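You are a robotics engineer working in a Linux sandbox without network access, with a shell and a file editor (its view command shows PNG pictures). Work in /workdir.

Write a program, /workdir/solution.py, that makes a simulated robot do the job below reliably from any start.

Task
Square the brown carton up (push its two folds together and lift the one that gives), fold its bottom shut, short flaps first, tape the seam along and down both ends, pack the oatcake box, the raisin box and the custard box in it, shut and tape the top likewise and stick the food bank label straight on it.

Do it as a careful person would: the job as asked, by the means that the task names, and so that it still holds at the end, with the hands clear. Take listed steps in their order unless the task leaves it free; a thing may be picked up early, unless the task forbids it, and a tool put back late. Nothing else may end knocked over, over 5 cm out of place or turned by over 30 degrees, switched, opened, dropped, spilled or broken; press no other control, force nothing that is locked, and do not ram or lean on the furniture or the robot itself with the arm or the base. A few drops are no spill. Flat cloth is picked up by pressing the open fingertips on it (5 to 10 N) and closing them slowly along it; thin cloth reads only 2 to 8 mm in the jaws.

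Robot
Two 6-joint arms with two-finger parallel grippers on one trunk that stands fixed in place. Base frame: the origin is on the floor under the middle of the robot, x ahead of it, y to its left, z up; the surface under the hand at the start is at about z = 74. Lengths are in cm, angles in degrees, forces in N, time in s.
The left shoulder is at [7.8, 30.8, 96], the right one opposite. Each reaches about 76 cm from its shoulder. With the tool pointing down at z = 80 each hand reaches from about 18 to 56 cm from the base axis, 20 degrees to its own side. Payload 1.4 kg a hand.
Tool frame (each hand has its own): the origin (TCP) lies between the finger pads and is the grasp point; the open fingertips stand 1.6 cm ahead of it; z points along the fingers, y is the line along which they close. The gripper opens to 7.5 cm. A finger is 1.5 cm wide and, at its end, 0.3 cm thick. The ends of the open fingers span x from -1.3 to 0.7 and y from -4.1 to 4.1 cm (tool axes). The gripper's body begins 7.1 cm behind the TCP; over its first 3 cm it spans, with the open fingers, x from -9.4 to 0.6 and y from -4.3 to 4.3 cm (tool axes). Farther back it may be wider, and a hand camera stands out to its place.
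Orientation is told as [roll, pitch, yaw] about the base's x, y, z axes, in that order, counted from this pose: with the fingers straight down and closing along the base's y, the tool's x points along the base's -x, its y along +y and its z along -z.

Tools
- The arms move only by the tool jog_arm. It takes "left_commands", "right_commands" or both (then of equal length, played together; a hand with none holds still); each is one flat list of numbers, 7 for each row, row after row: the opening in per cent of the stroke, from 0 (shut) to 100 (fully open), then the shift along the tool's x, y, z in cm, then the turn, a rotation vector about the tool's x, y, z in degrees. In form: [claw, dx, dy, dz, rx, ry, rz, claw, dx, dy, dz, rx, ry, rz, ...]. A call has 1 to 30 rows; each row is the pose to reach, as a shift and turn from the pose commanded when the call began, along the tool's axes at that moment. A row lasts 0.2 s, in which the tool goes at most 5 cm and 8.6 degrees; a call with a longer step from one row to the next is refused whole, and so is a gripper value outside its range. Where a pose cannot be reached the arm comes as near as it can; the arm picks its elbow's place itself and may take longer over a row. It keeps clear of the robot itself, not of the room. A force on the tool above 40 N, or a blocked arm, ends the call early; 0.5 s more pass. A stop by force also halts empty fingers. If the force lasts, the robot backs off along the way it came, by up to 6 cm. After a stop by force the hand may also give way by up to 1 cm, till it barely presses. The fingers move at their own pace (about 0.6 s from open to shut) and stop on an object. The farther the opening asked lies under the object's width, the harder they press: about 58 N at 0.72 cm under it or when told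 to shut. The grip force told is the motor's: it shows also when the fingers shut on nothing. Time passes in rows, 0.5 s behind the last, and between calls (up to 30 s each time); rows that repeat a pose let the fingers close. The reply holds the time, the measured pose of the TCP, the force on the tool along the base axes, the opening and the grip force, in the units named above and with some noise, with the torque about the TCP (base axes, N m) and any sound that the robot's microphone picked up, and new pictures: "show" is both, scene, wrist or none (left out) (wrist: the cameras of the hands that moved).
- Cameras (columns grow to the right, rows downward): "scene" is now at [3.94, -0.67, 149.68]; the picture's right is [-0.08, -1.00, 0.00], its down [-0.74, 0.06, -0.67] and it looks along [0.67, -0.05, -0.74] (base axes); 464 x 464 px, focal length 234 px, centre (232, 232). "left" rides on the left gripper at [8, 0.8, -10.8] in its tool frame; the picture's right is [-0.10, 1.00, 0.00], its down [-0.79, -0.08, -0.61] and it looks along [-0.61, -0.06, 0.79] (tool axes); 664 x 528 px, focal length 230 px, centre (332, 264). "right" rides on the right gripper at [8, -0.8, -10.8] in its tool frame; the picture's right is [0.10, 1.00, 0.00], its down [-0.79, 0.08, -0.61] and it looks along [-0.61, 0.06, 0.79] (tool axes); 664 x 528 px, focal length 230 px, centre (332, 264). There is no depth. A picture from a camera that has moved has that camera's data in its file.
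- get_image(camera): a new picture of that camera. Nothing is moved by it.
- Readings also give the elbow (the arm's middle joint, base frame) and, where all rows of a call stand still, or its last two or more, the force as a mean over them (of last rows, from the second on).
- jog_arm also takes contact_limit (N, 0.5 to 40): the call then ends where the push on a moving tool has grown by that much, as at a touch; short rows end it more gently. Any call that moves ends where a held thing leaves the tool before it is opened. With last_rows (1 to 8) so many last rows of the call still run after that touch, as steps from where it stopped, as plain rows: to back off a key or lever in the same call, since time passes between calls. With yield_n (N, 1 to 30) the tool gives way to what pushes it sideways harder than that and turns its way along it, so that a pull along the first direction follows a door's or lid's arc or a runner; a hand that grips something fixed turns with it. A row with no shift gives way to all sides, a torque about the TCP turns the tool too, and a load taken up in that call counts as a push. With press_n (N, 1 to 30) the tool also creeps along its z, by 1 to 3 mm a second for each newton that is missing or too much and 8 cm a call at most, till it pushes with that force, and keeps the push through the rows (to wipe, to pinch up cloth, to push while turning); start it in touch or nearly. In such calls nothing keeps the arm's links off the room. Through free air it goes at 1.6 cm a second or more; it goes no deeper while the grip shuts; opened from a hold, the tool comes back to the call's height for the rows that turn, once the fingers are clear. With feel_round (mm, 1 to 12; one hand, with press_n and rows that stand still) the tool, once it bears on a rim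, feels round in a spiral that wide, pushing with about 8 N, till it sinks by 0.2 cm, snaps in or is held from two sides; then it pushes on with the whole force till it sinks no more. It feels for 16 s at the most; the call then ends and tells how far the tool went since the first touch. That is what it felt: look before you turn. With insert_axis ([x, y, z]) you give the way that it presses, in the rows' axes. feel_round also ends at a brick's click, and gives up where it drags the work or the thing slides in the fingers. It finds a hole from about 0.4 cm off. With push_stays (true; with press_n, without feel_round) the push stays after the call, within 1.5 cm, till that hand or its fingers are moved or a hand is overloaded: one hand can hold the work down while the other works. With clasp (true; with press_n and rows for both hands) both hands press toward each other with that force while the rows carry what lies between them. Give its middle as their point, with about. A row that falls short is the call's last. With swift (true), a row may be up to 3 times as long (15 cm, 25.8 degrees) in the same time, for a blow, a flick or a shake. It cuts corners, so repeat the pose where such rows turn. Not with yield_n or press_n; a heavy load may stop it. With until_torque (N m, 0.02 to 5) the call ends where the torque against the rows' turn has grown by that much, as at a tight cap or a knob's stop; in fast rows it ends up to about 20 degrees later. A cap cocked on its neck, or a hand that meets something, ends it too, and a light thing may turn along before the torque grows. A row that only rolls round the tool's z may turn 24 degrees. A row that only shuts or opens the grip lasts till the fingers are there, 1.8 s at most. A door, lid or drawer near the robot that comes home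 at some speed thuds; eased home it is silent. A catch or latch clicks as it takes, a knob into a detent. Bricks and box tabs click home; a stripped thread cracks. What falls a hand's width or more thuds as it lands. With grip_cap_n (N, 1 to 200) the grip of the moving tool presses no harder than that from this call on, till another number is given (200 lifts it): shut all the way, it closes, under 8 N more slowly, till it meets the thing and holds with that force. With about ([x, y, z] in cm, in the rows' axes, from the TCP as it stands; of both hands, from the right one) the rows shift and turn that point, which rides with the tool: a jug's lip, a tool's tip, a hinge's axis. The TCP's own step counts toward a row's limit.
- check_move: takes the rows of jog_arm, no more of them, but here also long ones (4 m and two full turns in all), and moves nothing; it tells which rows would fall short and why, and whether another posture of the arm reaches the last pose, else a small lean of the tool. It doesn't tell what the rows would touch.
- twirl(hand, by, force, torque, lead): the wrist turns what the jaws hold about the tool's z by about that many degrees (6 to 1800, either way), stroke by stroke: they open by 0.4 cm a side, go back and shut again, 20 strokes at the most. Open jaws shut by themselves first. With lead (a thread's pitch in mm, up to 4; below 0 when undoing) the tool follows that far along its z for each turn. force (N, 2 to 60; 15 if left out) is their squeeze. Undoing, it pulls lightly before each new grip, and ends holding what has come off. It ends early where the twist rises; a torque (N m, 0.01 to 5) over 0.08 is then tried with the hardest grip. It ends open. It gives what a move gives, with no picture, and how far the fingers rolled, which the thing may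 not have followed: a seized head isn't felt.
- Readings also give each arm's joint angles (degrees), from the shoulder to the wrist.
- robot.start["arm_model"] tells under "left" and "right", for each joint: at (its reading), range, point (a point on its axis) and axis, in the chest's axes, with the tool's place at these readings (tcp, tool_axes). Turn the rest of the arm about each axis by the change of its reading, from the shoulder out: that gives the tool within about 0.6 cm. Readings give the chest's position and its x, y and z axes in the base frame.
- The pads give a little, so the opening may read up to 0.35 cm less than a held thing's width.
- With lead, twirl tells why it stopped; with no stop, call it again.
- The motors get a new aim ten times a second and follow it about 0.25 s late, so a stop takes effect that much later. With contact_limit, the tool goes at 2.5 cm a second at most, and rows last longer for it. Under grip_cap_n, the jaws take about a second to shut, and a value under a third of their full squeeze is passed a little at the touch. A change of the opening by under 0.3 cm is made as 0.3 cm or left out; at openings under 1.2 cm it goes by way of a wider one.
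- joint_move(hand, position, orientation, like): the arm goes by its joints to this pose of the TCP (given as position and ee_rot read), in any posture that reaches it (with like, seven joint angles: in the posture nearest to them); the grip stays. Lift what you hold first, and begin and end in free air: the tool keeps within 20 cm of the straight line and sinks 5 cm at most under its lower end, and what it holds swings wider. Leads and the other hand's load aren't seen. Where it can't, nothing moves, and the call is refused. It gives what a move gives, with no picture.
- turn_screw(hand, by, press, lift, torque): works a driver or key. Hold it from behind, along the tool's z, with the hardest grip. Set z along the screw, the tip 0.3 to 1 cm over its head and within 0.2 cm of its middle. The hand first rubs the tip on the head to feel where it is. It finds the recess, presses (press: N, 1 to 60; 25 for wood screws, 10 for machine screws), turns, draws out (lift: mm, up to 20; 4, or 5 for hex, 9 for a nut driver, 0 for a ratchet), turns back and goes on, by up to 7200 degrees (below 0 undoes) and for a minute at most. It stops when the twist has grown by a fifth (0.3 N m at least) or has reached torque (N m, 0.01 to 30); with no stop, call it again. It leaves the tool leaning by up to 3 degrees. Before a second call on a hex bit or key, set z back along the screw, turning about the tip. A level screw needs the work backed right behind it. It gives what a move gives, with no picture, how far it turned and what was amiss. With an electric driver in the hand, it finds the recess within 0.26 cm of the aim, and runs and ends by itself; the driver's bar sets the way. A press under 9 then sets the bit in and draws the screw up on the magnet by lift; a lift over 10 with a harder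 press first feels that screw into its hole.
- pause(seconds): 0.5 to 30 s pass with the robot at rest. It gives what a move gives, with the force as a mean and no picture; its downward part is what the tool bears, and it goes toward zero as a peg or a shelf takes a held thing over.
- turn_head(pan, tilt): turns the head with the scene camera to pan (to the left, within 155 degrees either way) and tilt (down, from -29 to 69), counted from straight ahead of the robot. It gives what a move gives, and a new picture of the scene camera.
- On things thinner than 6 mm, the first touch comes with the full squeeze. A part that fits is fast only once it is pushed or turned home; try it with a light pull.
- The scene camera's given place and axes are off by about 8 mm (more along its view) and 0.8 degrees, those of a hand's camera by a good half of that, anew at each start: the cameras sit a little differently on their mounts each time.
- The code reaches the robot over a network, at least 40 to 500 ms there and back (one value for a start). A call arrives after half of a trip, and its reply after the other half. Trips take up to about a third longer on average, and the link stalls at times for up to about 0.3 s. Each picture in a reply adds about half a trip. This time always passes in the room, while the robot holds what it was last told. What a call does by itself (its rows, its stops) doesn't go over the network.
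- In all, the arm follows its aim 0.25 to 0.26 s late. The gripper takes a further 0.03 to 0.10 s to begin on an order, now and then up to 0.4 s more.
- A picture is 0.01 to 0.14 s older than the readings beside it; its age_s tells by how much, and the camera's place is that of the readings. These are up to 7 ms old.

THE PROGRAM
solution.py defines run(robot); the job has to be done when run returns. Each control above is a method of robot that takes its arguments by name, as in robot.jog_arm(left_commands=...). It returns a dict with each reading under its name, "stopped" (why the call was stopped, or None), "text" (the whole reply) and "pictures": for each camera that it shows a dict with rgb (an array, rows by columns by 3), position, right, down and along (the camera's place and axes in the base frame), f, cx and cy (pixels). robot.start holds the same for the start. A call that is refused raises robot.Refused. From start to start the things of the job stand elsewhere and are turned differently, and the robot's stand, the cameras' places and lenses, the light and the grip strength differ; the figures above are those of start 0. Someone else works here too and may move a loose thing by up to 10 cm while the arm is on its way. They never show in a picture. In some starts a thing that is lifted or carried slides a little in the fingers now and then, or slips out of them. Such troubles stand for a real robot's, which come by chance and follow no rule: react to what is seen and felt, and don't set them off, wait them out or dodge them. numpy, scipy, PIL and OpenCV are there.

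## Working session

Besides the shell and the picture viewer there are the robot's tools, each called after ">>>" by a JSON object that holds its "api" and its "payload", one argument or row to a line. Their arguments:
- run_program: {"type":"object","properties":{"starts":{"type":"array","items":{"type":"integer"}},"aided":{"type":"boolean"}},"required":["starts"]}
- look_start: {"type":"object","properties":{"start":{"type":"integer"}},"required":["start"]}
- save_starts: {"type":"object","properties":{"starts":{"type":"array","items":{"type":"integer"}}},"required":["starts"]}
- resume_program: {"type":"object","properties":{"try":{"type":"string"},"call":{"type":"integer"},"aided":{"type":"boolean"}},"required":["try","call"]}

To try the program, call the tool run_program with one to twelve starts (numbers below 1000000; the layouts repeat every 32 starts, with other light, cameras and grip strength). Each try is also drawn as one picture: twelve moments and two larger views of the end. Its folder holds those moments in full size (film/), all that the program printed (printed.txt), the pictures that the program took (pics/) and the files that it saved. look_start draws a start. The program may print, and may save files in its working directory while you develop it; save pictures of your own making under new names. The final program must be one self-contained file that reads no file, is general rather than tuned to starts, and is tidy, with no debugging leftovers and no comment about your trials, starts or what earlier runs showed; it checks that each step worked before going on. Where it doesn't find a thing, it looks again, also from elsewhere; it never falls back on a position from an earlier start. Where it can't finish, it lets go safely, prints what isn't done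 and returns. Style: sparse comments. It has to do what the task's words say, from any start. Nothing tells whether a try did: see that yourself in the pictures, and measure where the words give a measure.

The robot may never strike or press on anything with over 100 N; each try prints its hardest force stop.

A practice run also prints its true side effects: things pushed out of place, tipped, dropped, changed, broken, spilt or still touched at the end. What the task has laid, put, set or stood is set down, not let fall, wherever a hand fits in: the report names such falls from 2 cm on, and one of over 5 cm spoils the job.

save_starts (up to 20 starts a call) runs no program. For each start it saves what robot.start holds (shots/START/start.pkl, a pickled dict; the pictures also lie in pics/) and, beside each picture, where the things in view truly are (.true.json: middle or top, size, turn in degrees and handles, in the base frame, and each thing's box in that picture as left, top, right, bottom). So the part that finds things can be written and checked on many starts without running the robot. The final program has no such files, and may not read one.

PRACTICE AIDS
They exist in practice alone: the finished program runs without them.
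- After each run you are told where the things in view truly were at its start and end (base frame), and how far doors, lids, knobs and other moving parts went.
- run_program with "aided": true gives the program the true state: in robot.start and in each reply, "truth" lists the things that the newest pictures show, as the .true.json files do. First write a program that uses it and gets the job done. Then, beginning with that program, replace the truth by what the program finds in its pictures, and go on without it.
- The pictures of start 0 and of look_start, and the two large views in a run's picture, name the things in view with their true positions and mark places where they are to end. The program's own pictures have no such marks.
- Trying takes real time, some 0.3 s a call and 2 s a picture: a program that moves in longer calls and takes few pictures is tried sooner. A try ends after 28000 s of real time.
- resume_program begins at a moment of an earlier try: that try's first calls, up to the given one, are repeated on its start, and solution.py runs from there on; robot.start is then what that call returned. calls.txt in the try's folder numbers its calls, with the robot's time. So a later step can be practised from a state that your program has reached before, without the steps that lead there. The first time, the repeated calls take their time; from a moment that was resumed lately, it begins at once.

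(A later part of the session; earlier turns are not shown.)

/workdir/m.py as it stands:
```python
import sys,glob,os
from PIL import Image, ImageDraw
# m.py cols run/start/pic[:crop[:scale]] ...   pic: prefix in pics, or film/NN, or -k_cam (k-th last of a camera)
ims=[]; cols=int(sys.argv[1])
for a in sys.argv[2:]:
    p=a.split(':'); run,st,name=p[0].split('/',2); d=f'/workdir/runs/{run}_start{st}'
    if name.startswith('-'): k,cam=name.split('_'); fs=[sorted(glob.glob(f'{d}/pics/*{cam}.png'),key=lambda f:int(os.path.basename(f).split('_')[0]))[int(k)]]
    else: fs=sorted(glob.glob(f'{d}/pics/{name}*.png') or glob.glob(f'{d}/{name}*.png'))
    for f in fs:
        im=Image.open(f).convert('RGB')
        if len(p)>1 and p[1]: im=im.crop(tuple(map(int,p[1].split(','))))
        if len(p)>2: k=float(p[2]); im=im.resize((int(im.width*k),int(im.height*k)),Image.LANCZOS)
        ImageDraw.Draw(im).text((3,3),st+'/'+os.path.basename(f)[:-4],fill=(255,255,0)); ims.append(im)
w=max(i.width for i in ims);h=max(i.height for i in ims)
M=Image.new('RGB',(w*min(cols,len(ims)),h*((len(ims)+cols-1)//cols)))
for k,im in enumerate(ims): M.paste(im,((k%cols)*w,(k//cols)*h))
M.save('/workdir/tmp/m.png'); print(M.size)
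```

>>> {"api": "resume_program", "payload": {
  "try": "104_start30",
  "call": 34,
  "aided": true
}}

```text
start 30: the program ran to its end; ended at 178 s after 60 calls; force stops 0; side effects: none; picture: runs/106_start30/film.png
truly, at the start (base frame, cm): brown carton middle [52.0, -12.5, 74.2], turned -90.0 degrees; oatcake box middle [40.5, 19.0, 76.0], turned -124.0 degrees; brown carton inside top [47.5, -12.5, 81.8], turned -90.0 degrees; raisin box middle [53.2, 8.1, 75.8], turned -132.0 degrees; custard box middle [68.5, 13.4, 76.1], turned 50.0 degrees; food bank label middle [74.0, 0.0, 81.5], turned -90.0 degrees; brown carton left bottom flap middle [43.5, -9.0, 74.8], turned to 0.0 degrees (shut 90.0, open 0.0); brown carton front bottom flap middle [43.1, -12.5, 74.2], turned to 0.0 degrees (shut 90.0, open 0.0); brown carton back bottom flap middle [43.1, -27.5, 75.1], turned to 0.0 degrees (shut 90.0, open 0.0); brown carton left wall middle [52.0, -9.0, 74.8], turned to 2.0 degrees (shut 90.0, open 0.0); brown carton back wall middle [52.0, -27.5, 75.1], turned to 178.0 degrees (shut 90.0, open 0.0); brown carton left top flap middle [60.5, -9.0, 74.8], turned to 0.0 degrees (shut 90.0, open 0.0); brown carton front top flap middle [60.9, -12.5, 74.2], turned to 0.0 degrees (shut 90.0, open 0.0); brown carton back top flap middle [60.9, -27.5, 75.1], turned to 0.0 degrees (shut 90.0, open 0.0)
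truly, at the end (base frame, cm): brown carton middle [35.4, -0.5, 86.6], turned -89.0 degrees; oatcake box middle [36.7, 41.9, 76.0], turned -89.0 degrees; raisin box middle [46.0, 43.3, 75.8], turned -90.0 degrees; custard box middle [68.5, 13.4, 76.1], turned 50.0 degrees; food bank label middle [74.0, 0.0, 81.5], turned -90.0 degrees
truly, parts that move: brown carton left bottom flap turns from 90 (shut) to 0 (open) degrees: 0 at the start, 0 to 0 on the way, 0 at the end; brown carton front bottom flap turns from 90 (shut) to 0 (open) degrees: 0 at the start, -3.3 to 0 on the way, -0 at the end; brown carton back bottom flap turns from 90 (shut) to 0 (open) degrees: 0 at the start, -4.9 to 3.1 on the way, 1 at the end; brown carton left wall turns from 90 (shut) to 0 (open) degrees: 2 at the start, 2 to 135 on the way, 93 at the end; brown carton back wall turns from 90 (shut) to 0 (open) degrees: 178 at the start, 45 to 178 on the way, 87 at the end; brown carton left top flap turns from 90 (shut) to 0 (open) degrees: 0 at the start, 0 to 0 on the way, 0 at the end; brown carton front top flap turns from 90 (shut) to 0 (open) degrees: 0 at the start, 0 to 3.3 on the way, 1.6 at the end; brown carton back top flap turns from 90 (shut) to 0 (open) degrees: 0 at the start, -0.1 to 0 on the way, -0.1 at the end
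[pin0 t82] 0.19 -0.03 bro[50.3, -14.0, 74.2] y-90 t0 Le[0.2 -0.4 0.3] Re[0.1 -0.1 1.4] lw=2
[pin1 t85] Le[0.1 -0.3 0.3] Re[0.1 -0.1 1.4] lw=2
[pin2 t87] brown carton Le[-0.2 0.  0.3] Re[0.1 -0.1 1.4] lw=2
[pin t89] 0.17 Le[-0.6 0.3 -0.4] Re[0.1 -0.1 1.4] lw=2
[under t93] -0.75 Le[-0.6 0.5 -0.6] Re[0. -1.2 -0.2] lw=2
[raised t98] Le[-0.5 0.5 -0.6] Re[-2.2 2.  0. ] fbf=-3 lw=66 rbf=6
[bent t104] 135 Le[-0.5 0.5 -0.6] Re[-0.6 1.  0. ] lw=135
END upend 174.7
```

```bash
cd /workdir && sed -n 125,380p src/job.py
```

```text
                arm.held = arm.load = self.put_down = None
            way, arm.way_out, arm.loose = arm.way_out, [], arm.loose and self.holder is not None
            if not way and norm(arm.p - REST[hand].p) > 4:
                grip = arm.grip if arm.held is not None or arm.grip < 5 and arm.width < 0.15 else min(100, arm.width / 0.075 + 30)
                here = Aim(arm.p, arm.R, TCP, grip=grip)
                backward = -arm.R[:, 2] * (arm.held is None)
                options = [here.but(by) for by in (backward * 5 + Z * 3, backward * 2 + Z * 5, Z * 5, Z * 2)]
                way = [here, next((aim for aim in options if self.slack(hand, [aim], *self.things) > 0), here)]
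            if way:
                self.move(**{hand: way}, step=1.2)
        for _ in range(3):
            try:
                return self.put_down and self.put_down()
            except Trouble as trouble:
                print(f'setting down: {trouble}')

    def attempt(self, step, *args, tries=4):
        for left in reversed(range(tries)):
            try:
                return step(*args)
            except Trouble as trouble:
                print(f'{step.__name__}: {trouble}')
                self.back_off()
                if not left:
                    raise


# ---------------------------------------------------------------- the job

class Job(Worker):
    def begin(self):
        self.rest()
        self.mount['scene'] = find_mount(self.take(self.robot.turn_head(**HEAD))['pictures']['scene'])
        self.edge, self.side = self.look().table()
        self.top = Block((self.edge + 26, self.side - 63, TABLE), 0, (52, 126, 5))
        self.find_carton()

    def make_room(self):
        """Eases the label feeder back a little where it leaves the carton too little room."""
        for _ in range(3):
            self.find_carton()
            label, self.feeder_home = self.label, self.feeder_home or self.label
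            by = min(56 - self.things['feeder'].corners()[:, 0].min(), 4 - norm(label.foot - self.feeder_home.foot))
            if by < 0.7:
                return
            way = (-3, 4), (-2.5, -4.5), (1, -4.5), (3.2, -4.5)
            ways = [(hand, [label_aim(label, hand, *at, 0, tilt) for at in way]) for hand in HANDS for tilt in (60, 54)]
            hand, way = max(ways, key=lambda way: min(self.slack(*way, 'feeder'), 2))
            arm, along = self.arm[hand], label.W @ X
            self.travel(**{hand: way[0]})
            self.one(hand, way[1:3], step=2)
            self.steady(hand)
            arm.way_out = way[2::-1]
            self.one(hand, way[3], step=0.6)
            start, push = arm.point(), 4
            while push < 26 and (moved := (arm.point() - start) @ along) < by - 0.4:
                push += 2 * (moved < 0.6) + 0.8
                self.one(hand, way[3].but(along * moved, p=start, f=along * push), step=0.5)
                note(self, 'feeder', 'food bank label', moved, push)
            self.leave(hand)

    @property
    def spot(self):
        """Where the carton is worked on."""
        limit = self.things['feeder'].corners()[:, 0].min() - 15
        return Block((max(min(39, limit), self.edge + 9), -1, TABLE), 0, self.form.size)

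    # ------------------------------------------------------------ boxes

    @property
    def verge(self):
        """How far to the left the boxes have to lie to be out of the way."""
        return min(25.5, self.side - 21)

    def grasps(self, name, options):
        box, rated = self.things[name], []
        for grasp in options:
            aims = [box_aim(box, grasp, up, 100) for up in (0, 5)]
            if min(aim.joints('left')[1] for aim in aims) > 3:
                room = min(self.slack('left', aims[:1], name), 0.5)
                rated.append((abs(grasp[0]) * 3 + abs(grasp[1]) / 2 + abs(grasp[2]) * 2 - room * 25, room, grasp))
        return [grasp for _, room, grasp in sorted(rated) if room > -0.8]

    def lift_box(self, name, grasp):
        box = self.things[name]
        self.travel(box_aim(box, grasp, 5, 100))
        self.go(box_aim(box, grasp, 3.2))
        box = blend(box, self.unmoved(name, box, self.peer('left').box(name, Block(box.foot, 0, (24, 24, 4))), 2.4), 0.9)
        self.go(box_aim(box, grasp, 2.8))
        self.steady('left')
        self.go(box_aim(box, grasp), step=1)
        if self.left.p[2] > self.left.aim.point(TCP)[2] + 1:
            raise Trouble(f'a finger came down on the {name}')
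        self.go(box_aim(box, grasp, grip=0), hold=5, grip_cap_n=12)
        note(self, 'box', name, self.left.width)
        if abs(self.left.width - box.size[1]) > 0.7:
            raise Trouble(f'missed the {name}')
        del self.things[name]
        aim = self.left.aim
        along = aim.R.T @ box.W
        self.left.held = np.array([[*(aim.at + along @ A(x, 0, 2)), 3] for x in np.linspace(-1, 1, 3) * (box.size[0] / 2 - 2)])
        self.left.load, self.put_down = (1.2, aim.at), lambda: self.set_box(name, box, grasp)
        self.go(box_aim(box, grasp, 5.5), step=2)

    def release(self, by):
        self.left.held = self.left.load = self.put_down = None
        self.go(self.left.aim.but(grip=min(100, (self.left.width + by) / 0.075)), hold=3)

    def set_box(self, name, place, grasp):
        self.travel(box_aim(place, grasp, 5.5))
        self.go([box_aim(place, grasp, 1.5), box_aim(place, grasp, -0.2)], step=1.2)
        self.release(1.7)
        self.things[name] = place
        self.go(box_aim(place, grasp, 5))

    def parking(self, name, grasp, handy):
        """A free place at the left for a box held so; if handy, one where an upright hand can take it again."""
        box, level = self.things[name], (grasp[0], grasp[1], 0, grasp[3])
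        others = self.blocks(name)[1:] + [Block((50, self.verge - 42, TABLE), 0, (70, 80, 5))]
        places = [Block((x, y, TABLE), yaw, box.size) for x in np.arange(max(self.edge + 4.5, 27), 64, 1.5)
                  for y in np.arange(self.side - 4.5, self.verge + 2.5, -1) for yaw in (0, 90, 180, -90)]
        for place in sorted(places, key=lambda b: b.foot[0] - b.foot[1] + abs(wrap(b.yaw - box.yaw)) / 40):
            rim = place.rim()
            if rim[:, 0].min() < self.edge + 1.5 or rim[:, 1].max() > self.side - 1.5 or min(b.gap(rim) for b in others) < 2.7:
                continue
            slack = [self.slack('left', [box_aim(place, g, up, 97) for up in (0, 5.5)], name)
                     for g in (level, *pack_grasps(name))]
            if slack[0] > 0.5 and (not handy or max(slack[1:]) > 1):
                return place, level
        return None

    def park(self, name):
        options = [(shift, pitch, side, turn) for turn in (0, 180) for shift in (0, 2, -2)
                   for pitch in range(-50, 51, 10) for side in (0, 8, -8, 16, -16, 24, -24)]
        for handy, grasp in product((True, False), self.grasps(name, options)[:6]):
            found = self.parking(name, grasp, handy)
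            if found:
                self.lift_box(name, grasp)
                self.set_box(name, *found)
                return True
        return False

    def clear_table(self):
        zone = Block((38, self.verge - 40, TABLE), 0, (46, 80, 5))
        for _ in range(6):
            self.find_carton()
            names = [name for name in BOXES if name in self.things and zone.gap(self.things[name].rim()) < 0]
            if not names:
                return
            if not any(self.park(name) for name in sorted(names, key=lambda name: -self.things[name].foot[1])):
                break
        raise Trouble('no way to move the boxes aside')

    # ------------------------------------------------------------ squaring up

    def opening_slack(self, flat):
        swept = Block(flat.at(0, 6), flat.yaw, (25.2, 49.4, 15))
        room = min(spacing(b, swept) for name, b in self.things.items() if name != 'carton')
        room = min(room, flat.at(-14, 6)[0] - self.edge, flat.corners()[:, 0].min() - self.edge + 2)
        if room < 0:
            return room - 3
        tube = Block(flat.at(0, 7.6), flat.yaw, TUBE)
        feel, hold = pin_aims(flat)
        right = [raise_aim(flat, 0.2, a, out) for a, out in ((0, 2.5), (45, 0), (90, 0), (140, 0))]
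        right += [upend_aim(tube, 0, *more, grip=100) for more in ((45, -2.5), (27, 2.5, 0))]
        room = min(room, self.slack('right', right, 'carton'), (-hold.f[2] - 14.5) * 0.3)
        return min(room, self.slack('left', [feel.but(Z * 5, f=Z * 0), feel, hold], 'carton'))

    def flat_place(self, flat):
        places = [Block((x, y, TABLE), yaw, FLAT) for x in np.arange(35, 54, 1.0) for y in range(-26, -3, 2) for yaw in range(-20, 21, 5)]
        places.sort(key=lambda b: norm(b.foot - flat.foot) + abs(b.yaw - flat.yaw) / 6 + abs(b.yaw) / 4 + abs(b.foot[1] + 13) / 3)
        best = -np.inf, None
        for place in places:
            best = max(best, (self.opening_slack(place), place), key=lambda b: b[0])
            if best[0] > 1.2:
                break
        return best

    def drag(self, flat, place):
        self.travel(*(drag_aim(flat, h, 6) for h in HANDS))
        self.confirm_carton()
        self.both(lambda h: drag_aim(flat, h, 0.2), step=1.5)
        z = {h: self.arm[h].point()[2] - TABLE for h in HANDS}
        way = [blend(flat, place, t) for t in np.linspace(0, 1, 5)]
        pull = {h: unit(drag_aim(place, h, 0).p - drag_aim(flat, h, 0).p + 1e-3) * 3 - Z * 6 for h in HANDS}
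        self.both(lambda h: [drag_aim(flat, h, z[h], -Z * 6)] + [drag_aim(b, h, z[h], pull[h]) for b in way], step=1.2)
        self.both(lambda h: [drag_aim(place, h, z[h], -Z * 3), drag_aim(place, h, z[h]), drag_aim(place, h, 6)])
        self.expect(place)

    def lay_out(self):
        """Slides the flat carton to where both hands can open it."""
        for _ in range(3):
            flat = self.things['carton']
            slack, place = self.flat_place(flat)
            note(self, 'lay', place.foot, place.yaw, slack, self.opening_slack(flat))
            if self.opening_slack(flat) > min(slack - 0.5, 0.7) and abs(flat.yaw) < 22:
                return
            self.drag(flat, place)
            self.find_carton()

    def pin(self, flat):
        """Gets the left fingertip onto the lower layer; returns the table's height as the right one reads it."""
        def aim(x, z, press=0):
            return feel.but(flat.W @ A(x + 1.6, 0, z), f=-Z * press)

        (feel, hold), over = pin_aims(flat), raise_aim(flat, 0, 0, 2.5)
        self.travel(aim(-1.6, 5), over.but(Z * 8))
        self.confirm_carton()
        self.go(aim(-1.6, -0.8), over.but(-Z * 0.6), step=1.2)
        z, floor = (self.arm[h].point()[2] - TABLE for h in HANDS)
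        self.go(aim(-1.6, z, 11))
        bare, x = self.left.point()[2], 1.0
        self.left.way_out = [aim(x, z + 0.7), aim(-1.5, z + 2), aim(-1.5, 7)]
        for up in (0.6, 0.85, 0.4):
            self.go([aim(x - 2.5, z + up + 0.4), aim(x - 1.8, z + up)], step=0.6)
            note(self, 'pin0', z, bare - TABLE, 'brown carton')
            self.steady('left', within=0.12)
            note(self, 'pin1')
            self.go(aim(x, z + up), step=0.5)
            note(self, 'pin2', 'brown carton')
            self.go(aim(x, z + 0.35, 11))
            note(self, 'pin', round(self.left.point()[2] - bare, 2))
            if 0.12 < self.left.point()[2] - bare < 0.55:
                self.go(hold.but(p=self.left.aim.p), turn=3)
                note(self, 'pinned', hold.f)
                return floor
            self.go(aim(x, z + 1.2))
            x += 0.5
        raise Trouble('found no hold on the lower layer')

    def see_fold(self):
        """The carton's outline when flat, and how far its wall stands up, with the hands on it."""
        carton, self.form = self.likeliest(self.look(), (FLAT_FORM, TUBE_FORM)) or (None, self.form)
        if carton is None:
            raise Trouble('lost sight of the carton')
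        self.things['carton'] = carton
        note(self, 'carton')
        return unfolded(carton, self.form)

    def square_up(self):
        flat, angle = unfolded(self.find_carton(FLAT_FORM, TUBE_FORM), self.form)
        if angle > 85:
            return
        if self.form is FLAT_FORM:
            self.lay_out()
            flat = self.things['carton']
        floor = self.pin(flat)
        flat, angle = self.see_fold()
        self.go(right=[raise_aim(flat, floor + 0.25, max(angle - 20, 0), out) for out in (2, -2.4)], step=0.6)
        touch = (self.right.aim.p - self.right.point()) @ flat.W @ Y - 2 if angle < 5 else 0
        note(self, 'under', touch)
        self.go(right=[raise_aim(flat, floor, max(a, angle - 20), touch * (1 - a / 90), 6) for a in (0, 3, 10, 20, 30, 45, 60)], step=1.2)
        note(self, 'raised')
        if self.see_fold()[1] < 40:
            raise Trouble('the fold did not come up')
        bend = 135
```

```bash
cd /workdir && sed -n 380,580p src/job.py
```

```text
        bend = 135
        for _ in range(3):
            self.go(right=[raise_aim(flat, floor, a, 0, 4) for a in np.linspace(75, bend, 6)], step=1.2)
            note(self, 'bent', bend)
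            self.wait(8)
            self.go(right=[raise_aim(flat, floor, a, 1) for a in (bend - 10, 112, 100)] + [raise_aim(flat, floor, 88, 5)], step=1.5)
            angle = self.see_fold()[1]
            if not 55 < angle < 88:
                break
            bend = min(bend + (91 - angle) * 1.5, 152)
        self.go(right=self.right.aim.but((0, -3, 3)))
        self.leave('left')
        if unfolded(self.find_carton(FLAT_FORM, TUBE_FORM), self.form)[1] < 84:
            raise Trouble('the carton is not square')

    def tip_up(self, lying, spot):
        """Takes the lying carton by its upper near flap, draws it upright and carries it to the spot."""
        near = Block(lying.at(spot.foot[0] - lying.at(lying.size[0] / 2 + WIDE)[0]), lying.yaw, lying.size)
        goal = Block(spot.at(-lying.size[0] / 2 - WIDE), spot.yaw, lying.size)
        way = [upend_aim(lying, 0, 50, -3, grip=100).but((0, -3, 2)), upend_aim(lying, 0, 45, -2.5, 0, 100), upend_aim(lying, 0, up=0, grip=100)]
        self.travel(right=way[0])
        self.confirm_carton()
        self.right.way_out, self.right.loose = way[::-1], True
        self.go(right=way[1:], step=2)
        self.go(right=[upend_aim(lying, 0, up=0, grip=45), upend_aim(lying, 10, grip=32), upend_aim(lying, 20, grip=20)], step=1.5)
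        self.go(right=upend_aim(lying, 20), hold=4, grip_cap_n=20)
        note(self, 'pinched', self.right.width)
        if not 0.1 < self.right.width < 1:
            raise Trouble('missed the flap')
        self.right.way_out, self.right.loose = [upend_aim(near, 70, 55, -4, grip=100)], False
        self.go(right=[upend_aim(blend(lying, near, min((a - 20) / 40, 1)), a, up=a / 55) for a in range(27, 91, 9)], step=2, turn=3)
        note(self, 'stood')
        self.right.way_out = []
        self.go(right=[upend_aim(near, 90, up=2.6), upend_aim(goal, 90, up=2.6)], step=1.2, turn=3)
        note(self, 'carried')
        self.go(right=[upend_aim(goal, 90, up=0.3), upend_aim(goal, 90, up=0.3, grip=50)], step=1, hold=2)
        self.go(right=[upend_aim(goal, 90, 70, -2.5, grip=70), upend_aim(goal, 90, 55, -3.5, grip=70).but((-2, -5, 0))], step=1.5)

    def stand_up(self, hinge, form):
        upright = standing(hinge, 0, 0)
        lying = self.find_carton(form, upright)
        for _ in range(3):
            if self.form is form and (abs(lying.yaw) > 20 or self.slack('right', [upend_aim(lying, 0, up=0, grip=100)], 'carton') < -0.5):
                self.swing(A(max(43, self.edge + 14), -4, TABLE), -lying.yaw, True)
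                lying = self.find_carton(form, upright)
        if self.form is form:
            self.tip_up(lying, self.spot)
            self.expect(self.spot, upright)
            self.find_carton(form, upright)
        if self.form is form:
            raise Trouble('the carton did not stand up')
        self.hinge = hinge

    # ------------------------------------------------------------ moving the carton

    def clasp(self, aim):
        """Brings both fingertips onto opposite walls; returns how far out of their aims they bear."""
        self.travel(*(aim(h, 3.5, 0).but(Z * 2.5) for h in HANDS))
        self.confirm_carton()
        self.both(lambda h: aim(h, 1.5, 0), step=2)
        self.steady(*HANDS)
        self.both(lambda h: [aim(h, 0, 0), aim(h, -0.3, 4)], step=0.7)
        out = np.mean([(self.arm[h].point() - aim(h, 0, 0).p) @ (aim(h, 1, 0).p - aim(h, 0, 0).p) for h in HANDS])
        note(self, 'clasp', round(out, 2))
        if abs(out) > 1.2:
            raise Trouble('the fingers did not meet the walls')
        return out

    def swing(self, goal, turn, lying=False):
        """Holds two opposite walls between shut fingertips, slides the carton and turns it as far as the arms allow."""
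        def aim(h, out, f, t=0, up=0):
            centre = carton.foot + (goal - carton.foot) * t + Z * ((LYING[2] if lying else self.hinge) - 2.8 + up)
            return clasp_aim(centre, way + by * t, reach, h, 40 if carton.size[2] < self.hinge + 6 else 48, out, f, lead * (t > 0))

        carton = self.things['carton']
        pairs = [(90 + wrap(carton.yaw + offset, 180), reach) for offset, reach in ((0, LONG), (90, WIDE))[:2 - lying]]
        strokes = [(np.clip(way + turn, 45, 135) - way, way, reach) for way, reach in pairs if abs(way - 90) < 53 or lying]
        by, way, reach = min(strokes, key=lambda s: abs(turn - s[0]))
        lead, force = np.clip(by / 5, -1, 1) * (0.3 + 0.55 * len(self.packed)), 5 + 0.7 * len(self.packed)
        out = self.clasp(aim)
        self.both(lambda h: [aim(h, out, force, t) for t in np.linspace(0, 1, 9)], step=1, hold=1)
        note(self, 'swung')
        self.both(lambda h: [aim(h, out, 0, 1), aim(h, 2, 0, 1), aim(h, 2.5, 0, 1, 3)], step=1)
        self.expect(Block(goal, carton.yaw + by, carton.size))

    def shove(self, by):
        """Pushes the carton away, or draws it nearer, by the two ends of a long wall."""
        carton, way = self.things['carton'], np.sign(by)
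        goal = Block(carton.foot + X * by, 0, carton.size)
        self.travel(*(shove_aim(carton, h, way, 3).but((0, 2 * SIDE[h], 2)) for h in HANDS))
        self.confirm_carton()
        self.both(lambda h: shove_aim(carton, h, way, 1.5), step=2)
        self.steady(*HANDS)
        push = X * way * 0.5 * len(self.packed)
        self.both(lambda h: [shove_aim(place, h, way).but(f=push) for place in (carton, goal)], step=0.7, hold=1)
        self.both(lambda h: [shove_aim(goal, h, way, 1.5), shove_aim(goal, h, way, 2).but((0, 4 * SIDE[h], 3))], step=1.5)
        self.expect(goal)

    def position(self, place=None, taped_end=False):
        """Brings the standing carton square onto its place; if asked, with its taped end to the left."""
        for _ in range(9):
            carton, goal = self.find_carton(), (place or self.spot).foot
            turn, off = -carton.yaw, carton.foot - goal
            if taped_end and self.sight.taped(carton, self.hinge + 0.3, -1) > self.sight.taped(carton, self.hinge + 0.3, 1) + 0.3:
                turn = (turn + 200) % 360 - 20 if abs(turn) < 20 else wrap(turn + 180)
            if abs(turn) > 8 or abs(off[1]) > 3:
                self.swing(goal, turn)
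            elif not -1.6 < off[0] < np.clip(42 - goal[0], 1.6, 3):
                self.shove(-off[0])
            else:
                return carton
        raise Trouble('the carton does not come into place')

    def topple(self):
        """Lets the shut carton down on its far side, pivoting between two fingertips."""
        def aim(h, out, f, angle=0):
            return topple_aim(carton, edge, h, angle, out, f)

        carton = self.find_carton(standing(UPTURNED, 90, 90))
        if self.sight.taped(carton, UPTURNED + 0.3, 1) < 0.3:
            return
        carton, edge = self.position(), self.spot.at(-6)
        out = self.clasp(aim)
        self.both(lambda h: [aim(h, out, 6, a) for a in range(0, 91, 10)], step=1, hold=2)
        note(self, 'toppled')
        self.both(lambda h: [aim(h, out, 0, 90), aim(h, 2, 0, 90), aim(h, 3.5, 0, 90).but(Z * 3)], step=1)
        self.expect(Block(edge + X * LYING[0] / 2, 0, LYING), LYING_FORM)
        carton = self.find_carton(LYING_FORM)
        if self.sight.taped(carton, LYING[2], 1) > 0.3:
            raise Trouble('the carton did not tip over')

    # ------------------------------------------------------------ flaps

    def touch_flaps(self, aims, confirm=True):
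        """Brings fingertips onto flaps; aims gives their poses by how far off the card they are."""
        self.travel(**aims(3))
        if confirm:
            self.confirm_carton()
        self.go(**aims(1.5))
        self.steady(*aims(0))
        self.go(**aims(0), step=1)

    def crease(self, carton, long, hands, angles):
        """Folds flaps, matching the fingers' push to how far they lag; a hand that presses on the carton braces it."""
        braces = {h: arm.aim for h, arm in self.arm.items() if h not in hands and arm.aim.f.any()}
        push, down = 5.5 if long else 4, dict.fromkeys(hands, 0)
        for angle in angles:
            for _ in range(5):
                aims = {h: flap_aim(carton, self.hinge, h, long, angle, 0, push, down[h]) for h in hands}
                sideways = sum(aim.f for aim in aims.values()) * (0.6, 0.6, 0)
                self.go(**aims, **{h: aim.but(f=aim.f - sideways) for h, aim in braces.items()}, step=1)
                off = {h: self.arm[h].point(aim.at) - aim.p for h, aim in aims.items()}
                lag = np.mean([flap_axes(carton, h, long, angle)[0] @ off[h] for h in hands])
                note(self, 'crease' if long else 'crs', angle, round(lag, 2), round(push, 1), A(*down.values()))
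                push = np.clip(push + 1.8 * lag, 2, 10 if long else 7)
                for h in hands:
                    down[h] = np.clip(down[h] + 1.5 * (off[h][2] - lag * sin(angle)), -2, 3)
                if lag < 0.45:
                    break
            if abs(lag) > 2:
                raise Trouble('a flap does not follow the finger')

    def leave_flaps(self, carton, long, angles):
        self.go(**{h: [flap_aim(carton, self.hinge, h, long, a, 1.5) for a in np.linspace(angle - 12, 45, 5)] for h, angle in angles.items()}, step=1.5)

    def fold_short(self):
        """Bends the short flaps well past level, so that they stay down; boxes inside stop the right one."""
        carton, before = self.position(), self.form
        deep = ['left'] if self.packed else HANDS
        self.touch_flaps(lambda out: {h: flap_aim(carton, self.hinge, h, False, 0, out) for h in HANDS})
        self.crease(carton, False, HANDS, (14, 24, 34, 46, 60, 75, 92))
        self.crease(carton, False, deep, (110, 130, 151))
        self.wait(4)
        self.leave_flaps(carton, False, {h: 151 if h in deep else 92 for h in HANDS})
        self.both(lambda h: flap_aim(carton, self.hinge, h, False, 40, 4), step=2)
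        note(self, 'short')
        self.find_carton(standing(self.hinge, 90, 0), before)
        if self.form is before:
            raise Trouble('a short flap still stands')

    def fold_long(self):
        def flaps(*hands):
            return lambda out: {h: flap_aim(carton, self.hinge, h, True, 0, out) for h in hands}

        def short(*more):
            return flap_aim(carton, self.hinge, 'right', False, *more).but(carton.W @ X * 2.6, R=carton.W @ lean(90, 32), at=TIP, grip=0)

        carton, before, angles = self.position(), self.form, (12, 18, 24, 30, 36, 43, 50, 58, 66, 74, 82, 90)
        aside = Block(carton.at(0, 5 * bool(self.packed)), carton.yaw, carton.size)
        if self.packed:
            self.touch_flaps(lambda out: {**flaps('left')(out), 'right': short(45, out)})
            self.go(right=[short(70, 0, 2), short(95, 0, 11)], step=1)
            self.crease(carton, True, ['left'], angles[:8])
            self.go(right=[short(85), short(50, 3), short(30, 5)], step=1.5)
            self.crease(carton, True, ['left'], angles[8:])
            self.leave_flaps(carton, True, {'left': 90})
            self.go([flap_aim(aside, self.hinge, 'left', True, *more) for more in ((45, 1.5), (56,), (74, 0, 3), (90, 0, 11))], step=1.2)
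            self.touch_flaps(flaps('right'), False)
            self.crease(carton, True, ['right'], angles)
        else:
            self.touch_flaps(flaps(*HANDS))
```

```bash
cd /workdir && cat src/bot.py; cat src/x1.py; cat src/main.py; cat mk.py; ls runs/106_start30/pics
```

```text
# ---------------------------------------------------------------- motion

HANDS = ('left', 'right')
TCP, TIP = A(0, 0, 0), A(-0.1, 0, 1.6)
CLEAR = 3.0


class Trouble(Exception):
    pass


class Aim:
    """Where the tool point `at` is to be, the tool's axes, the force it exerts and the grip."""

    def __init__(self, p, R, at=TIP, f=(0, 0, 0), grip=None):
        self.p, self.R, self.at, self.f, self.grip = A(*p), R, A(*at), A(*f), grip

    def point(self, at):
        return self.p + self.R @ (at - self.at)

    def but(self, by=(0, 0, 0), **changes):
        aim = Aim(**{**vars(self), **changes})
        aim.p = aim.p + A(*by)
        return aim

    def joints(self, hand):
        return ik(hand, self.point(TCP), self.R)


REST = {hand: Aim((17, 47 * s, 101), lean(55 * s, 8), TCP) for hand, s in SIDE.items()}


class Arm:
    def __init__(self, hand, reading):
        self.hand, self.load, self.held, self.loose, self.way_out = hand, None, None, False, []
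        self.grip = 100 if reading[hand + '_grip_width'] > 7 else 0
        self.read(reading)
        self.settle()

    def read(self, reading):
        hand = self.hand
        self.p, self.R = A(*reading[hand + '_position']), rpy(*reading[hand + '_ee_rot'])
        self.force, self.width = A(*reading[hand + '_force']), reading[hand + '_grip_width']

    def settle(self):
        self.sent = self.p, self.R
        self.aim = Aim(self.p, self.R, TCP, grip=self.grip)
        self.q, self.play, self.trim = self.aim.joints(self.hand)[0], np.zeros(6), np.zeros(6)

    def point(self, at=None):
        return self.p + self.R @ (self.aim.at if at is None else at)

    def command(self, aim):
        """The pose to ask for, so that the soft joints come to rest at the aim."""
        q = aim.joints(self.hand)[0]
        self.play = np.clip(self.play + (q - self.q) / 0.12, -1, 1)
        self.trim = self.trim * np.exp(-norm(q - self.q) / 40)
        self.q, self.aim, self.grip = q, aim, aim.grip
        ask = q + self.play * FRICTION + self.trim + give(self.hand, q, aim.p, aim.f)
        if self.load:
            ask += give(self.hand, q, aim.point(self.load[1]), self.load[0] * Z)
        return fk(self.hand, np.clip(ask, LIMITS[:, 0] + 0.7, LIMITS[:, 1] - 0.7))


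def between(hand, a, b, t, swing):
    f = a.f + (b.f - a.f) * t
    if swing:
        qa, qb = a.joints(hand)[0], b.joints(hand)[0]
        p, R = fk(hand, qa + (qb - qa) * t)
        return Aim(p + R @ b.at, R, b.at, f, b.grip)
    start = a.point(b.at)
    return Aim(start + (b.p - start) * t, a.R @ rotv(logr(a.R.T @ b.R) * t), b.at, f, b.grip)


def span(a, b, step, turn):
    return max(norm(b[0] - a[0]) / step, norm(logr(a[1].T @ b[1])) / turn)


class Body:
    def __init__(self, robot):
        self.robot, self.last = robot, robot.start
        self.arm = {hand: Arm(hand, robot.start) for hand in HANDS}
        self.left, self.right = self.arm['left'], self.arm['right']

    def blocks(self):
        return [Block((60, 0, 64), 0, (90, 200, 10))]

    def take(self, reply):
        self.last = reply
        for arm in self.arm.values():
            arm.read(reply)
        return reply

    def move(self, left=None, right=None, step=4.0, turn=7.5, hold=0, swing=False, **options):
        """Runs the hands through their aims together; False if the robot stopped short."""
        ways = {h: list(w) if isinstance(w, (list, tuple)) else [w]
                for h, w in zip(HANDS, (left, right)) if w is not None}
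        rows = {h: [] for h in ways}
        for k in range(max(map(len, ways.values()))):
            legs, count = {}, 1
            for h, way in ways.items():
                a, b = self.arm[h].aim, way[min(k, len(way) - 1)]
                b = b.but(grip=a.grip) if b.grip is None else b
                poses = [between(h, a, b, t, swing) for t in np.linspace(0, 1, 5 if swing else 2)]
                poses = [(m.point(TCP), m.R) for m in poses]
                length = sum(span(p, q, step, turn) for p, q in zip(poses, poses[1:]))
                legs[h], count = (a, b), max(count, int(np.ceil(max(length, norm(b.f - a.f) / 2.5))))
            for i in range(1, count + 1):
                for h, (a, b) in legs.items():
                    rows[h].append((*self.arm[h].command(between(h, a, b, i / count, swing)), b.grip))
        return self.play({h: r + r[-1:] * hold for h, r in rows.items()}, **options)

    def play(self, rows, **options):
        queue, at = [], {h: self.arm[h].sent for h in rows}
        for row in zip(*rows.values()):
            row = dict(zip(rows, row))
            count = int(max(span(at[h], row[h], 4.9, 8.4) for h in row)) + 1
            for t in np.arange(1, count + 1) / count:
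                queue.append({h: (at[h][0] + (p - at[h][0]) * t, at[h][1] @ rotv(logr(at[h][1].T @ R) * t), grip)
                              for h, (p, R, grip) in row.items()})
            at = row
        for i in range(0, len(queue), 30):
            part, commands = queue[i:i + 30], {}
            for h in rows:
                p, R = self.arm[h].sent
                commands[h + '_commands'] = [float(v) for row in part for v in
                                             (row[h][2], *(R.T @ (row[h][0] - p)), *logr(R.T @ row[h][1]))]
                self.arm[h].sent = part[-1][h][:2]
            try:
                reply = self.take(self.robot.jog_arm(**commands, **options))
            except self.robot.Refused:
                reply = {'stopped': 'refused', 'text': ''}
            lost = re.search(r'row (\d+) \((\w+) hand\): the held thing left', reply['text'])
            if lost and self.arm[lost[2]].loose:
                return self.play_on(queue[i + int(lost[1]) - 1:], **options)
            short = re.findall(r'short by ([\d.]+) cm and ([\d.]+) degrees', reply['text'])
            if reply['stopped'] or any(float(cm) > 1 or float(degrees) > 5 for cm, degrees in short):
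                for h in HANDS if reply['stopped'] else rows:
                    self.arm[h].settle()
                return False
        return True

    def play_on(self, queue, **options):
        """The jaws can't tell whether they hold paper or loose card, so such a stop means nothing."""
        rows = {h: [row.get(h, (*arm.sent, arm.grip)) for row in queue] for h, arm in self.arm.items()}
        for arm in self.arm.values():
            arm.sent = arm.p, arm.R
        return self.play(rows, **options)

    def steady(self, *hands, within=0.15, tries=3):
        """Trims the joints of hands in free air until the readings meet the aims."""
        for _ in range(tries):
            rows = {}
            for h in hands:
                arm = self.arm[h]
                if norm(arm.point(arm.aim.at) - arm.aim.p) > within:
                    error = arm.q - ik(h, arm.p, arm.R)[0]
                    off = np.abs(error) > 0.1
                    arm.trim = arm.trim + np.where(off & (arm.play * error > 0), np.clip(error, -3, 3), 0)
                    arm.play = np.where(off, np.sign(error), arm.play)
                    rows[h] = [(*arm.command(arm.aim), arm.grip)]
            if not rows or not self.play(rows):
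                break

    def shape(self, hand, q):
        arm = self.arm[hand]
        s = balls(hand, q, arm.grip * 0.075)
        if arm.held is None:
            return s
        p, R = fk(hand, q)
        return np.vstack([s, np.column_stack([p + arm.held[:, :3] @ R.T, arm.held[:, 3]])])

    def leeway(self, q, hands):
        s = {h: self.shape(h, q[h]) for h in HANDS}
        moving = np.vstack([s[h] for h in hands])
        return min(apart(*s.values()) - 1, off_plate(moving) + 1, *(b.gap(moving) for b in self.blocks()))

    def routes(self, start, goal):
        def raised(q, by, hands):
            return {h: q[h] + A(0, -by, 0, 0, 0, 0) * (h in hands) for h in HANDS}

        both = [h for h in HANDS if goal[h] is not start[h]]
        rest = {h: REST[h].joints(h)[0] if h in both else start[h] for h in HANDS}
        stops = [[]] + [[{**start, h: goal[h]}] for h in both if len(both) == 2] + [[rest], [rest, {**goal, 'left': rest['left']}]]
        for middle in stops:
            for up, down in ((0, 0), (0, 10), (10, 0), (10, 10), (10, 22), (22, 10), (22, 22), (35, 35)):
                way = [start, *middle, goal]
                path = [start]
                for a, b in zip(way, way[1:]):
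                    hands = [h for h in HANDS if a[h] is not b[h]]
                    path += [raised(a, up, hands)] * (up > 0) + [raised(b, down, hands)] * (down > 0) + [b]
                yield path

    def travel(self, left=None, right=None, **options):
        """Swings the hands to their aims on a way that keeps clear of everything known."""
        aims = {h: aim for h, aim in zip(HANDS, (left, right)) if aim is not None}
        for h, aim in aims.items():
            self.arm[h].grip = max(self.arm[h].grip, aim.grip or 0)
        start = {h: self.arm[h].q for h in HANDS}
        goal = {**start, **{h: aim.joints(h)[0] for h, aim in aims.items()}}
        ends = [(q, min(self.leeway(q, aims), CLEAR) - 0.4) for q in (start, goal)]
        best = -np.inf, None
        for path in self.routes(start, goal):
            worst = 0
            for a, b in zip(path, path[1:]):
                count = int(max(np.abs(a[h] - b[h]).max() for h in aims) / 4) + 2
                for t in np.arange(1, count + 1) / count:
                    q = {h: a[h] + (b[h] - a[h]) * t for h in HANDS}
                    need = min(CLEAR, *(gap + 0.04 * max(norm(q[h] - end[h]) for h in aims) for end, gap in ends))
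                    worst = min(worst, self.leeway(q, aims) - need)
                    if worst < best[0]:
                        break
            if worst > best[0]:
                best = worst, path
            if worst == 0:
                break
        if best[0] < -2:
            raise Trouble('no free way for the arms')
        ways = {h: [Aim(*fk(h, q[h]), TCP, grip=aim.grip) for q in best[1][1:-1]] + [aim] for h, aim in aims.items()}
        if not self.move(**ways, swing=True, **options):
            raise Trouble('an arm was stopped on its way')

    def rest(self, *hands):
        away = [h for h in hands or HANDS if norm(self.arm[h].q - REST[h].joints(h)[0]) > 1]
        if away:
            self.travel(**{h: REST[h] for h in away})
        for h in away:
            self.align(self.arm[h])

    def align(self, arm):
        """Gives the robot a whole pose again if the rows, which are relative, have drifted off it."""
        if span(arm.sent, (arm.p, arm.R), 1.2, 2.5) > 1:
            note(self, 'align', arm.hand, arm.sent[0] - arm.p, logr(arm.sent[1].T @ arm.R))
            try:
                self.take(self.robot.joint_move(hand=arm.hand, position=arm.sent[0].tolist(), orientation=to_rpy(arm.sent[1]).tolist(),
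                                                like=np.insert(arm.q, 2, 0).tolist()))
            except self.robot.Refused:
                arm.settle()
            note(self, 'align', arm.hand, arm.sent[0] - arm.p, logr(arm.sent[1].T @ arm.R))

_note = note
def note(b, tag, *m):
    _note(b, tag, *m)
    if tag in ('pin1', 'pin2', 'pin'): b.peer('left')
    if tag in ('under',): b.peer('right')

TAGS = 'begin clear room square upend short1 long1 tape1 tape2 topple upright pack1 pack2 pack3 short2 long2 tape3 tape4 label smooth stow'.split()
def run(robot):
    b = restore(robot) if RESUME else Job(robot); stages = list(zip(TAGS, b.plan()))
    if RESUME: stages = stages[TAGS.index(STAGE) + 1:]
    for tag, (_, f, *args) in stages:
        try: b.attempt(f, *args, tries=TRIES)
        except Trouble as e: print('TROUBLE', tag, e, b.last['t']); break
        out(f"== {tag} {b.last['t']}", False); checkpoint(b, tag)
        if tag == UNTIL: break
    print('END', tag, b.last['t'])
    robot.get_image(camera='scene'); robot.turn_head(pan=150, tilt=-20)
import sys,glob,os,pickle,base64,subprocess
# mk.py [RUN@tag] [until=tag] [loud=a,b] [files...]
os.chdir('/workdir'); extra="RESUME = None\n"; opt=dict(until='',loud='',tries='2'); files=[]
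for a in sys.argv[1:]:
    if '@' in a:
        run,tag=a.split('@'); d=[r for r in sorted(glob.glob('runs/*')) if os.path.basename(r).startswith(run)][0]
        raw=open(f'{d}/ck_{tag}.pkl','rb').read(); t=pickle.loads(raw)[0]
        calls=[l.split() for l in open(d+'/calls.txt') if l[0].isdigit()]
        n=min(calls,key=lambda c:abs(float(c[1])-t)); print('resume',os.path.basename(d),'call',n,t)
        extra=f"RESUME = {base64.b64encode(raw).decode()!r}\nSTAGE = {tag!r}\n"
    elif '=' in a: k,v=a.split('='); opt[k]=v
    else: files.append(a)
open('solution.py','w').write(''.join(open(f'src/{f}.py').read() for f in ['kin','bot','poses','eyes','dev','job','main']+files)+extra+f"TRIES = {opt['tries']}\nUNTIL = {opt['until']!r}\nLOUD = {tuple(opt['loud'].split(','))!r}\n")
subprocess.run(['python3','-m','py_compile','solution.py']); subprocess.run(['date'])
044_scene.json
044_scene.png
045_scene.json
045_scene.png
048_scene.json
048_scene.png
055_scene.json
055_scene.png
058_scene.json
058_scene.png
066_left.json
066_left.png
068_left.json
068_left.png
071_left.json
071_left.png
073_scene.json
073_scene.png
075_right.json
075_right.png
078_scene.json
078_scene.png
083_scene.json
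083_scene.png
089_scene.json
089_scene.png
090_scene.json
090_scene.png
092_scene.json
092_scene.png
103_scene.json
103_scene.png
104_scene.json
104_scene.png
105_scene.json
105_scene.png
106_scene.json
106_scene.png
107_scene.json
107_scene.png
108_scene.json
108_scene.png
109_scene.json
109_scene.png
111_left.json
111_left.png
113_scene.json
113_scene.png
114_scene.json
114_scene.png
```

```bash
cd /workdir; cat src/dev.py; for d in runs/104_*; do echo $d; grep -E "^\[pin |^\[pin t|square_up" $d/full.txt | cut -c1-130; done; python3 m.py 3 106/30/66 106/30/68 106/30/71
```

```text
import pickle, base64, sys, time
np.set_printoptions(precision=1, suppress=True, linewidth=200)
DRY = False; MOUNT27 = {'left': A(-0.16, 0.27, -0.78, 0, 0, 0), 'right': A(-0.44, -0.14, 0.09, 0, 0, 0)}; WHITE27 = {'left': A(175.4, 164.3, 152.7), 'right': A(200.3, 181.6, 166.)}
KNOWN = ('t:', 'left_', 'right_', 'chest', 'head', 'left joints', 'right joints', 'stops so far')
PTS = {'brown carton': (0, -7.7, 0), 'brown carton left wall': (11.2, 0, 0), 'brown carton right wall': (-11.2, 0, 0), 'brown carton back wall': (0, 7.7, 0)}
def flapstr(T): return ' '.join(''.join(w[0] for w in n.split()[2:]) + f"={t['now']:.0f}" for n, t in sorted(T.items()) if 'now' in t and abs(t['now']) > 1.5 and abs(t['now'] - 90) > 0.7 and n.split()[2:] not in (['back', 'wall'], ['right', 'wall']))
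FULL = open('full.txt', 'w'); _print = print
def out(s, loud=True):
    s = s.replace('  ', ' ').replace('[ ', '['); FULL.write(s + '\n'); FULL.flush()
    if loud: _print(s)
def print(*a): out(' '.join(map(str, a)))
def note(b, tag, *more):
    T = {t['name']: t for t in b.last.get('truth', [])}
    if tag == 'survey': more = [f"{k[:3]}{v.foot[:2]}{v.yaw:.0f}" for k, v in b.things.items() if k != 'carton']
    if tag == 'carton': c = b.things['carton']; more = [c.foot[:2], round(c.yaw, 1), f"h{c.size[2]:.1f} a{c.angle:.0f} fit{c.fit:.2f}"]
    s = f"[{tag} t{b.last['t']:.0f}] " + ' '.join(f"{m[:3]}{T[m]['centre']} y{T[m]['yaw']:.0f} t{T[m]['tilt']}" if isinstance(m, str) and m in T else f'{m:.2f}' if isinstance(m, float) else str(m) for m in more)
    for h, a in b.arm.items():
        if norm(a.aim.p - REST[h].p) > 1: s += f" {h[0].upper()}e{a.point(a.aim.at) - a.aim.p}"
    out(s + ' ' + flapstr(T), tag in LOUD)
LOUD = ()
_take = Body.take
def take(s, reply):
    for l in reply['text'].split('\n'):
        if l and not l.startswith(KNOWN): out(f"   ! t{reply['t']:.0f} " + l[:200], 'heard' not in l or 'thud' in l)
    return _take(s, reply)
Body.take = take
_standing = standing
def standing(*a): f = _standing(*a); f.key = a; return f
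def plain(v):
    if isinstance(v, Form): return {'__form': getattr(v, 'key', None) or next(k for k in ('FLAT_FORM', 'TUBE_FORM', 'LYING_FORM') if globals()[k] is v)}
    if isinstance(v, dict): return {k: plain(x) for k, x in v.items()}
    if isinstance(v, (list, tuple)): return type(v)(plain(x) for x in v)
    if type(v).__name__ in globals() and hasattr(v, '__dict__'): return {'__class': type(v).__name__, **plain({k: x for k, x in vars(v).items() if k not in ('sight', 'robot', 'last', 'left', 'right') and not k.startswith('_')})}
    return v
def build(v):
        if '__form' in v: k = v['__form']; return globals()[k] if isinstance(k, str) else standing(*k)
        d = {k: build(x) for k, x in v.items() if k != '__class'}
        if '__class' in v:
            o = object.__new__(globals()[v['__class']]); o.__dict__.update(d); return o
        return d
    if isinstance(v, (list, tuple)): return type(v)(build(x) for x in v)
    return v
def checkpoint(b, tag):
    if not DRY: pickle.dump((b.last['t'], plain(b), {k: v for k, v in b.last.items() if k != 'pictures'}), open(f'ck_{tag}.pkl', 'wb'))
def restore(robot):
    b = object.__new__(Job); b.robot = robot
    vars(b).update(vars(build(pickle.loads(base64.b64decode(RESUME))[1])))
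    b.left, b.right = b.arm['left'], b.arm['right']
    if not isinstance(b.mount, dict): b.mount = {'scene': b.mount, **MOUNT27}; b.white = WHITE27
    for a in b.arm.values(): vars(a).setdefault('loose', False)
    vars(b).setdefault('holder', None); vars(b).setdefault('ride', 1.1)
    b.take(b.robot.start); b.look(); return b
runs/104_start1
[pin t111] 0.16 Le[-0.6 0.2 -0.4] Re[0. 0.1 1. ] lw=2
square_up: the fold did not come up
[pin t175] 0.98 Le[-0.2 -0.2 0.4] Re[0.1 0.2 0.9] lw=2
[pin t184] 0.97 Le[-0. -0.1 0.4] Re[0.1 0.2 0.9] lw=2
[pin t195] 0.88 Le[-0.7 -0.6 0.3] Re[0.2 0.2 0.9] lw=2
square_up: found no hold on the lower layer
[pin t247] 0.89 Le[-0.2 -0.2 0.3] Re[0.1 0.1 0.9] lw=2
[pin t254] 0.88 Le[-0.4 -0.1 0.3] Re[0.1 0.1 0.9] lw=2
[pin t264] 0.73 Le[-0.4 -0.4 0.2] Re[0.1 0.1 0.9] lw=2
square_up: found no hold on the lower layer
runs/104_start17
[pin t187] 0.15 Le[-0.8 0.9 -0.4] Re[-0.  0.2 0.9] lw=2
square_up: the fold did not come up
[pin t254] 0.19 Le[-0.1 -0.2 -0.3] Re[-0.  0.1 0.9] lw=2
square_up: the fold did not come up
[pin t319] 0.27 Le[-0. -0.1 -0.2] Re[-0.2 0.2 0.9] lw=2
square_up: the fold did not come up
runs/104_start18
[pin t137] 0.22 Le[-0.2 0. -0.2] Re[-0.1 0.1 1.1] lw=2
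square_up: the fold did not come up
[pin t178] 0.21 Le[-0.1 -0.2 -0.2] Re[-0.1 0.1 1.1] lw=2
square_up: the fold did not come up
[pin t236] 0.19 Le[-0.1 0. -0.3] Re[-0.1 0.1 1.1] lw=2
square_up: the fold did not come up
runs/104_start2
[pin t133] 0.16 Le[-0.2 -0. -0.3] Re[-0.1 -0.  0.9] lw=2
square_up: the fold did not come up
[pin t192] 0.24 Le[-0.1 -0.5 -0.3] Re[-0.1 0.  0.9] lw=2
square_up: the fold did not come up
[pin t249] 0.18 Le[-0.4 0.1 -0.3] Re[-0.1 -0.  0.9] lw=2
square_up: the fold did not come up
runs/104_start21
[pin t133] 0.19 Le[-0.5 0.1 -0.3] Re[-0.1 -0.  1.1] lw=2
square_up: the fold did not come up
[pin t189] 0.20 Le[-0.5 0.1 -0.3] Re[0. 0.1 1.1] lw=2
square_up: the fold did not come up
[pin t229] 0.14 Le[-0.4 0.1 -0.3] Re[-0. -0.  1.1] lw=2
square_up: the fold did not come up
runs/104_start25
[pin t182] 0.25 Le[-0. -0.6 -0.3] Re[-0.1 0.1 0.5] lw=2
square_up: lost sight of the carton
[pin t226] 0.25 Le[-0.3 -0.1 -0.2] Re[-0.1 0.2 0.5] lw=2
square_up: the fold did not come up
[pin t288] 0.22 Le[-0.5 0.3 -0.3] Re[-0.1 -0.  0.5] lw=2
square_up: the fold did not come up
runs/104_start26
[pin t132] 0.93 Le[-0.1 -0.3 0.3] Re[0.1 -0.  1.6] lw=2
[pin t142] 0.95 Le[-0.3 -0.  0.3] Re[0.1 -0.  1.6] lw=2
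[pin t152] 0.89 Le[-0.6 -0.3 0.3] Re[0.1 -0.  1.6] lw=2
square_up: found no hold on the lower layer
[pin t184] 1.00 Le[-0.2 -0.4 0.5] Re[0. -0.  1.6] lw=2
[pin t194] 0.90 Le[-0.2 -0.2 0.4] Re[0. -0.  1.6] lw=2
[pin t201] 0.20 Le[-0.5 -0. -0.3] Re[0. -0.  1.6] lw=2
square_up: the fold did not come up
[pin t244] 0.15 Le[-0.4 0. -0.4] Re[0.1 -0.2 1.6] lw=2
square_up: the fold did not come up
runs/104_start29
[pin t132] 0.14 Le[-0.4 -0.1 -0.3] Re[-0.1 -0.  0.5] lw=2
square_up: the fold did not come up
[pin t174] 0.24 Le[-0.4 -0.2 -0.2] Re[-0.1 0.  0.5] lw=2
square_up: the fold did not come up
[pin t229] 0.28 Le[-0.4 -0.2 -0.2] Re[-0.1 0.1 0.6] lw=2
square_up: the fold did not come up
runs/104_start30
[pin t89] 1.00 Le[-0. -0.2 0.4] Re[0.1 -0.2 1.4] lw=2
[pin t98] 0.97 Le[-0.2 0.2 0.4] Re[0.1 -0.2 1.4] lw=2
[pin t107] 0.90 Le[-0.4 -0.4 0.3] Re[0.1 -0.1 1.4] lw=2
square_up: found no hold on the lower layer
[pin t137] 0.20 Le[-0.5 0.2 -0.3] Re[0. -0.  1.4] lw=2
square_up: the fold did not come up
[pin t178] 0.97 Le[-0.1 -0.1 0.5] Re[0.1 -0.  1.4] lw=2
[pin t187] 0.98 Le[-0.1 -0.1 0.5] Re[0.1 -0.  1.4] lw=2
[pin t196] 0.90 Le[-0.7 -0.4 0.4] Re[0.1 -0.  1.4] lw=2
square_up: found no hold on the lower layer
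runs/104_start31
[pin t127] 0.85 Le[-0.4 -0.1 -0. ] Re[0. -0.1 0.7] lw=2
[pin t136] 0.90 Le[-0.4 -0.1 0.1] Re[0. -0.1 0.7] lw=2
[pin t145] 0.85 Le[-0.8 -0.3 -0. ] Re[0. -0.1 0.7] lw=2
square_up: found no hold on the lower layer
[pin t173] 0.88 Le[-0.4 -0.1 0. ] Re[0.1 -0.  0.7] lw=2
[pin t182] 0.89 Le[-0.4 -0.1 0. ] Re[0.1 -0.  0.7] lw=2
[pin t192] 0.89 Le[-0.6 -0.4 0. ] Re[0.1 -0.  0.7] lw=2
square_up: found no hold on the lower layer
[pin t240] 0.16 Le[-0.8 0.3 -0.6] Re[0.1 -0.1 0.7] lw=2
square_up: the fold did not come up
runs/104_start5
[pin t163] 0.17 Le[-0.5 -0.3 -0.3] Re[0.1 0. 1.1] lw=2
square_up: the fold did not come up
[pin t215] 0.24 Le[-0.5 0. -0.3] Re[0. 0.1 1.1] lw=2
square_up: the fold did not come up
[pin t296] -0.01 Le[-0.7 -0.4 -0.5] Re[0.1 0.1 1. ] lw=2
[pin t305] 0.14 Le[-0.5 -0.1 -0.4] Re[0.1 0.1 1. ] lw=2
square_up: the fold did not come up
runs/104_start8
[pin t159] 0.20 Le[-0.2 -0.2 -0.3] Re[-0.  0.1 1. ] lw=2
square_up: the fold did not come up
[pin t213] 0.26 Le[-0. -0.2 -0.2] Re[-0.  0.1 0.9] lw=2
square_up: the fold did not come up
[pin t266] 0.31 Le[-0. -0.7 -0.2] Re[-0.  0.2 1. ] lw=2
square_up: the fold did not come upTraceback (most recent call last):
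  File "/workdir/m.py", line 14, in <module>
    w=max(i.width for i in ims);h=max(i.height for i in ims)
ValueError: max() iterable argument is empty
```

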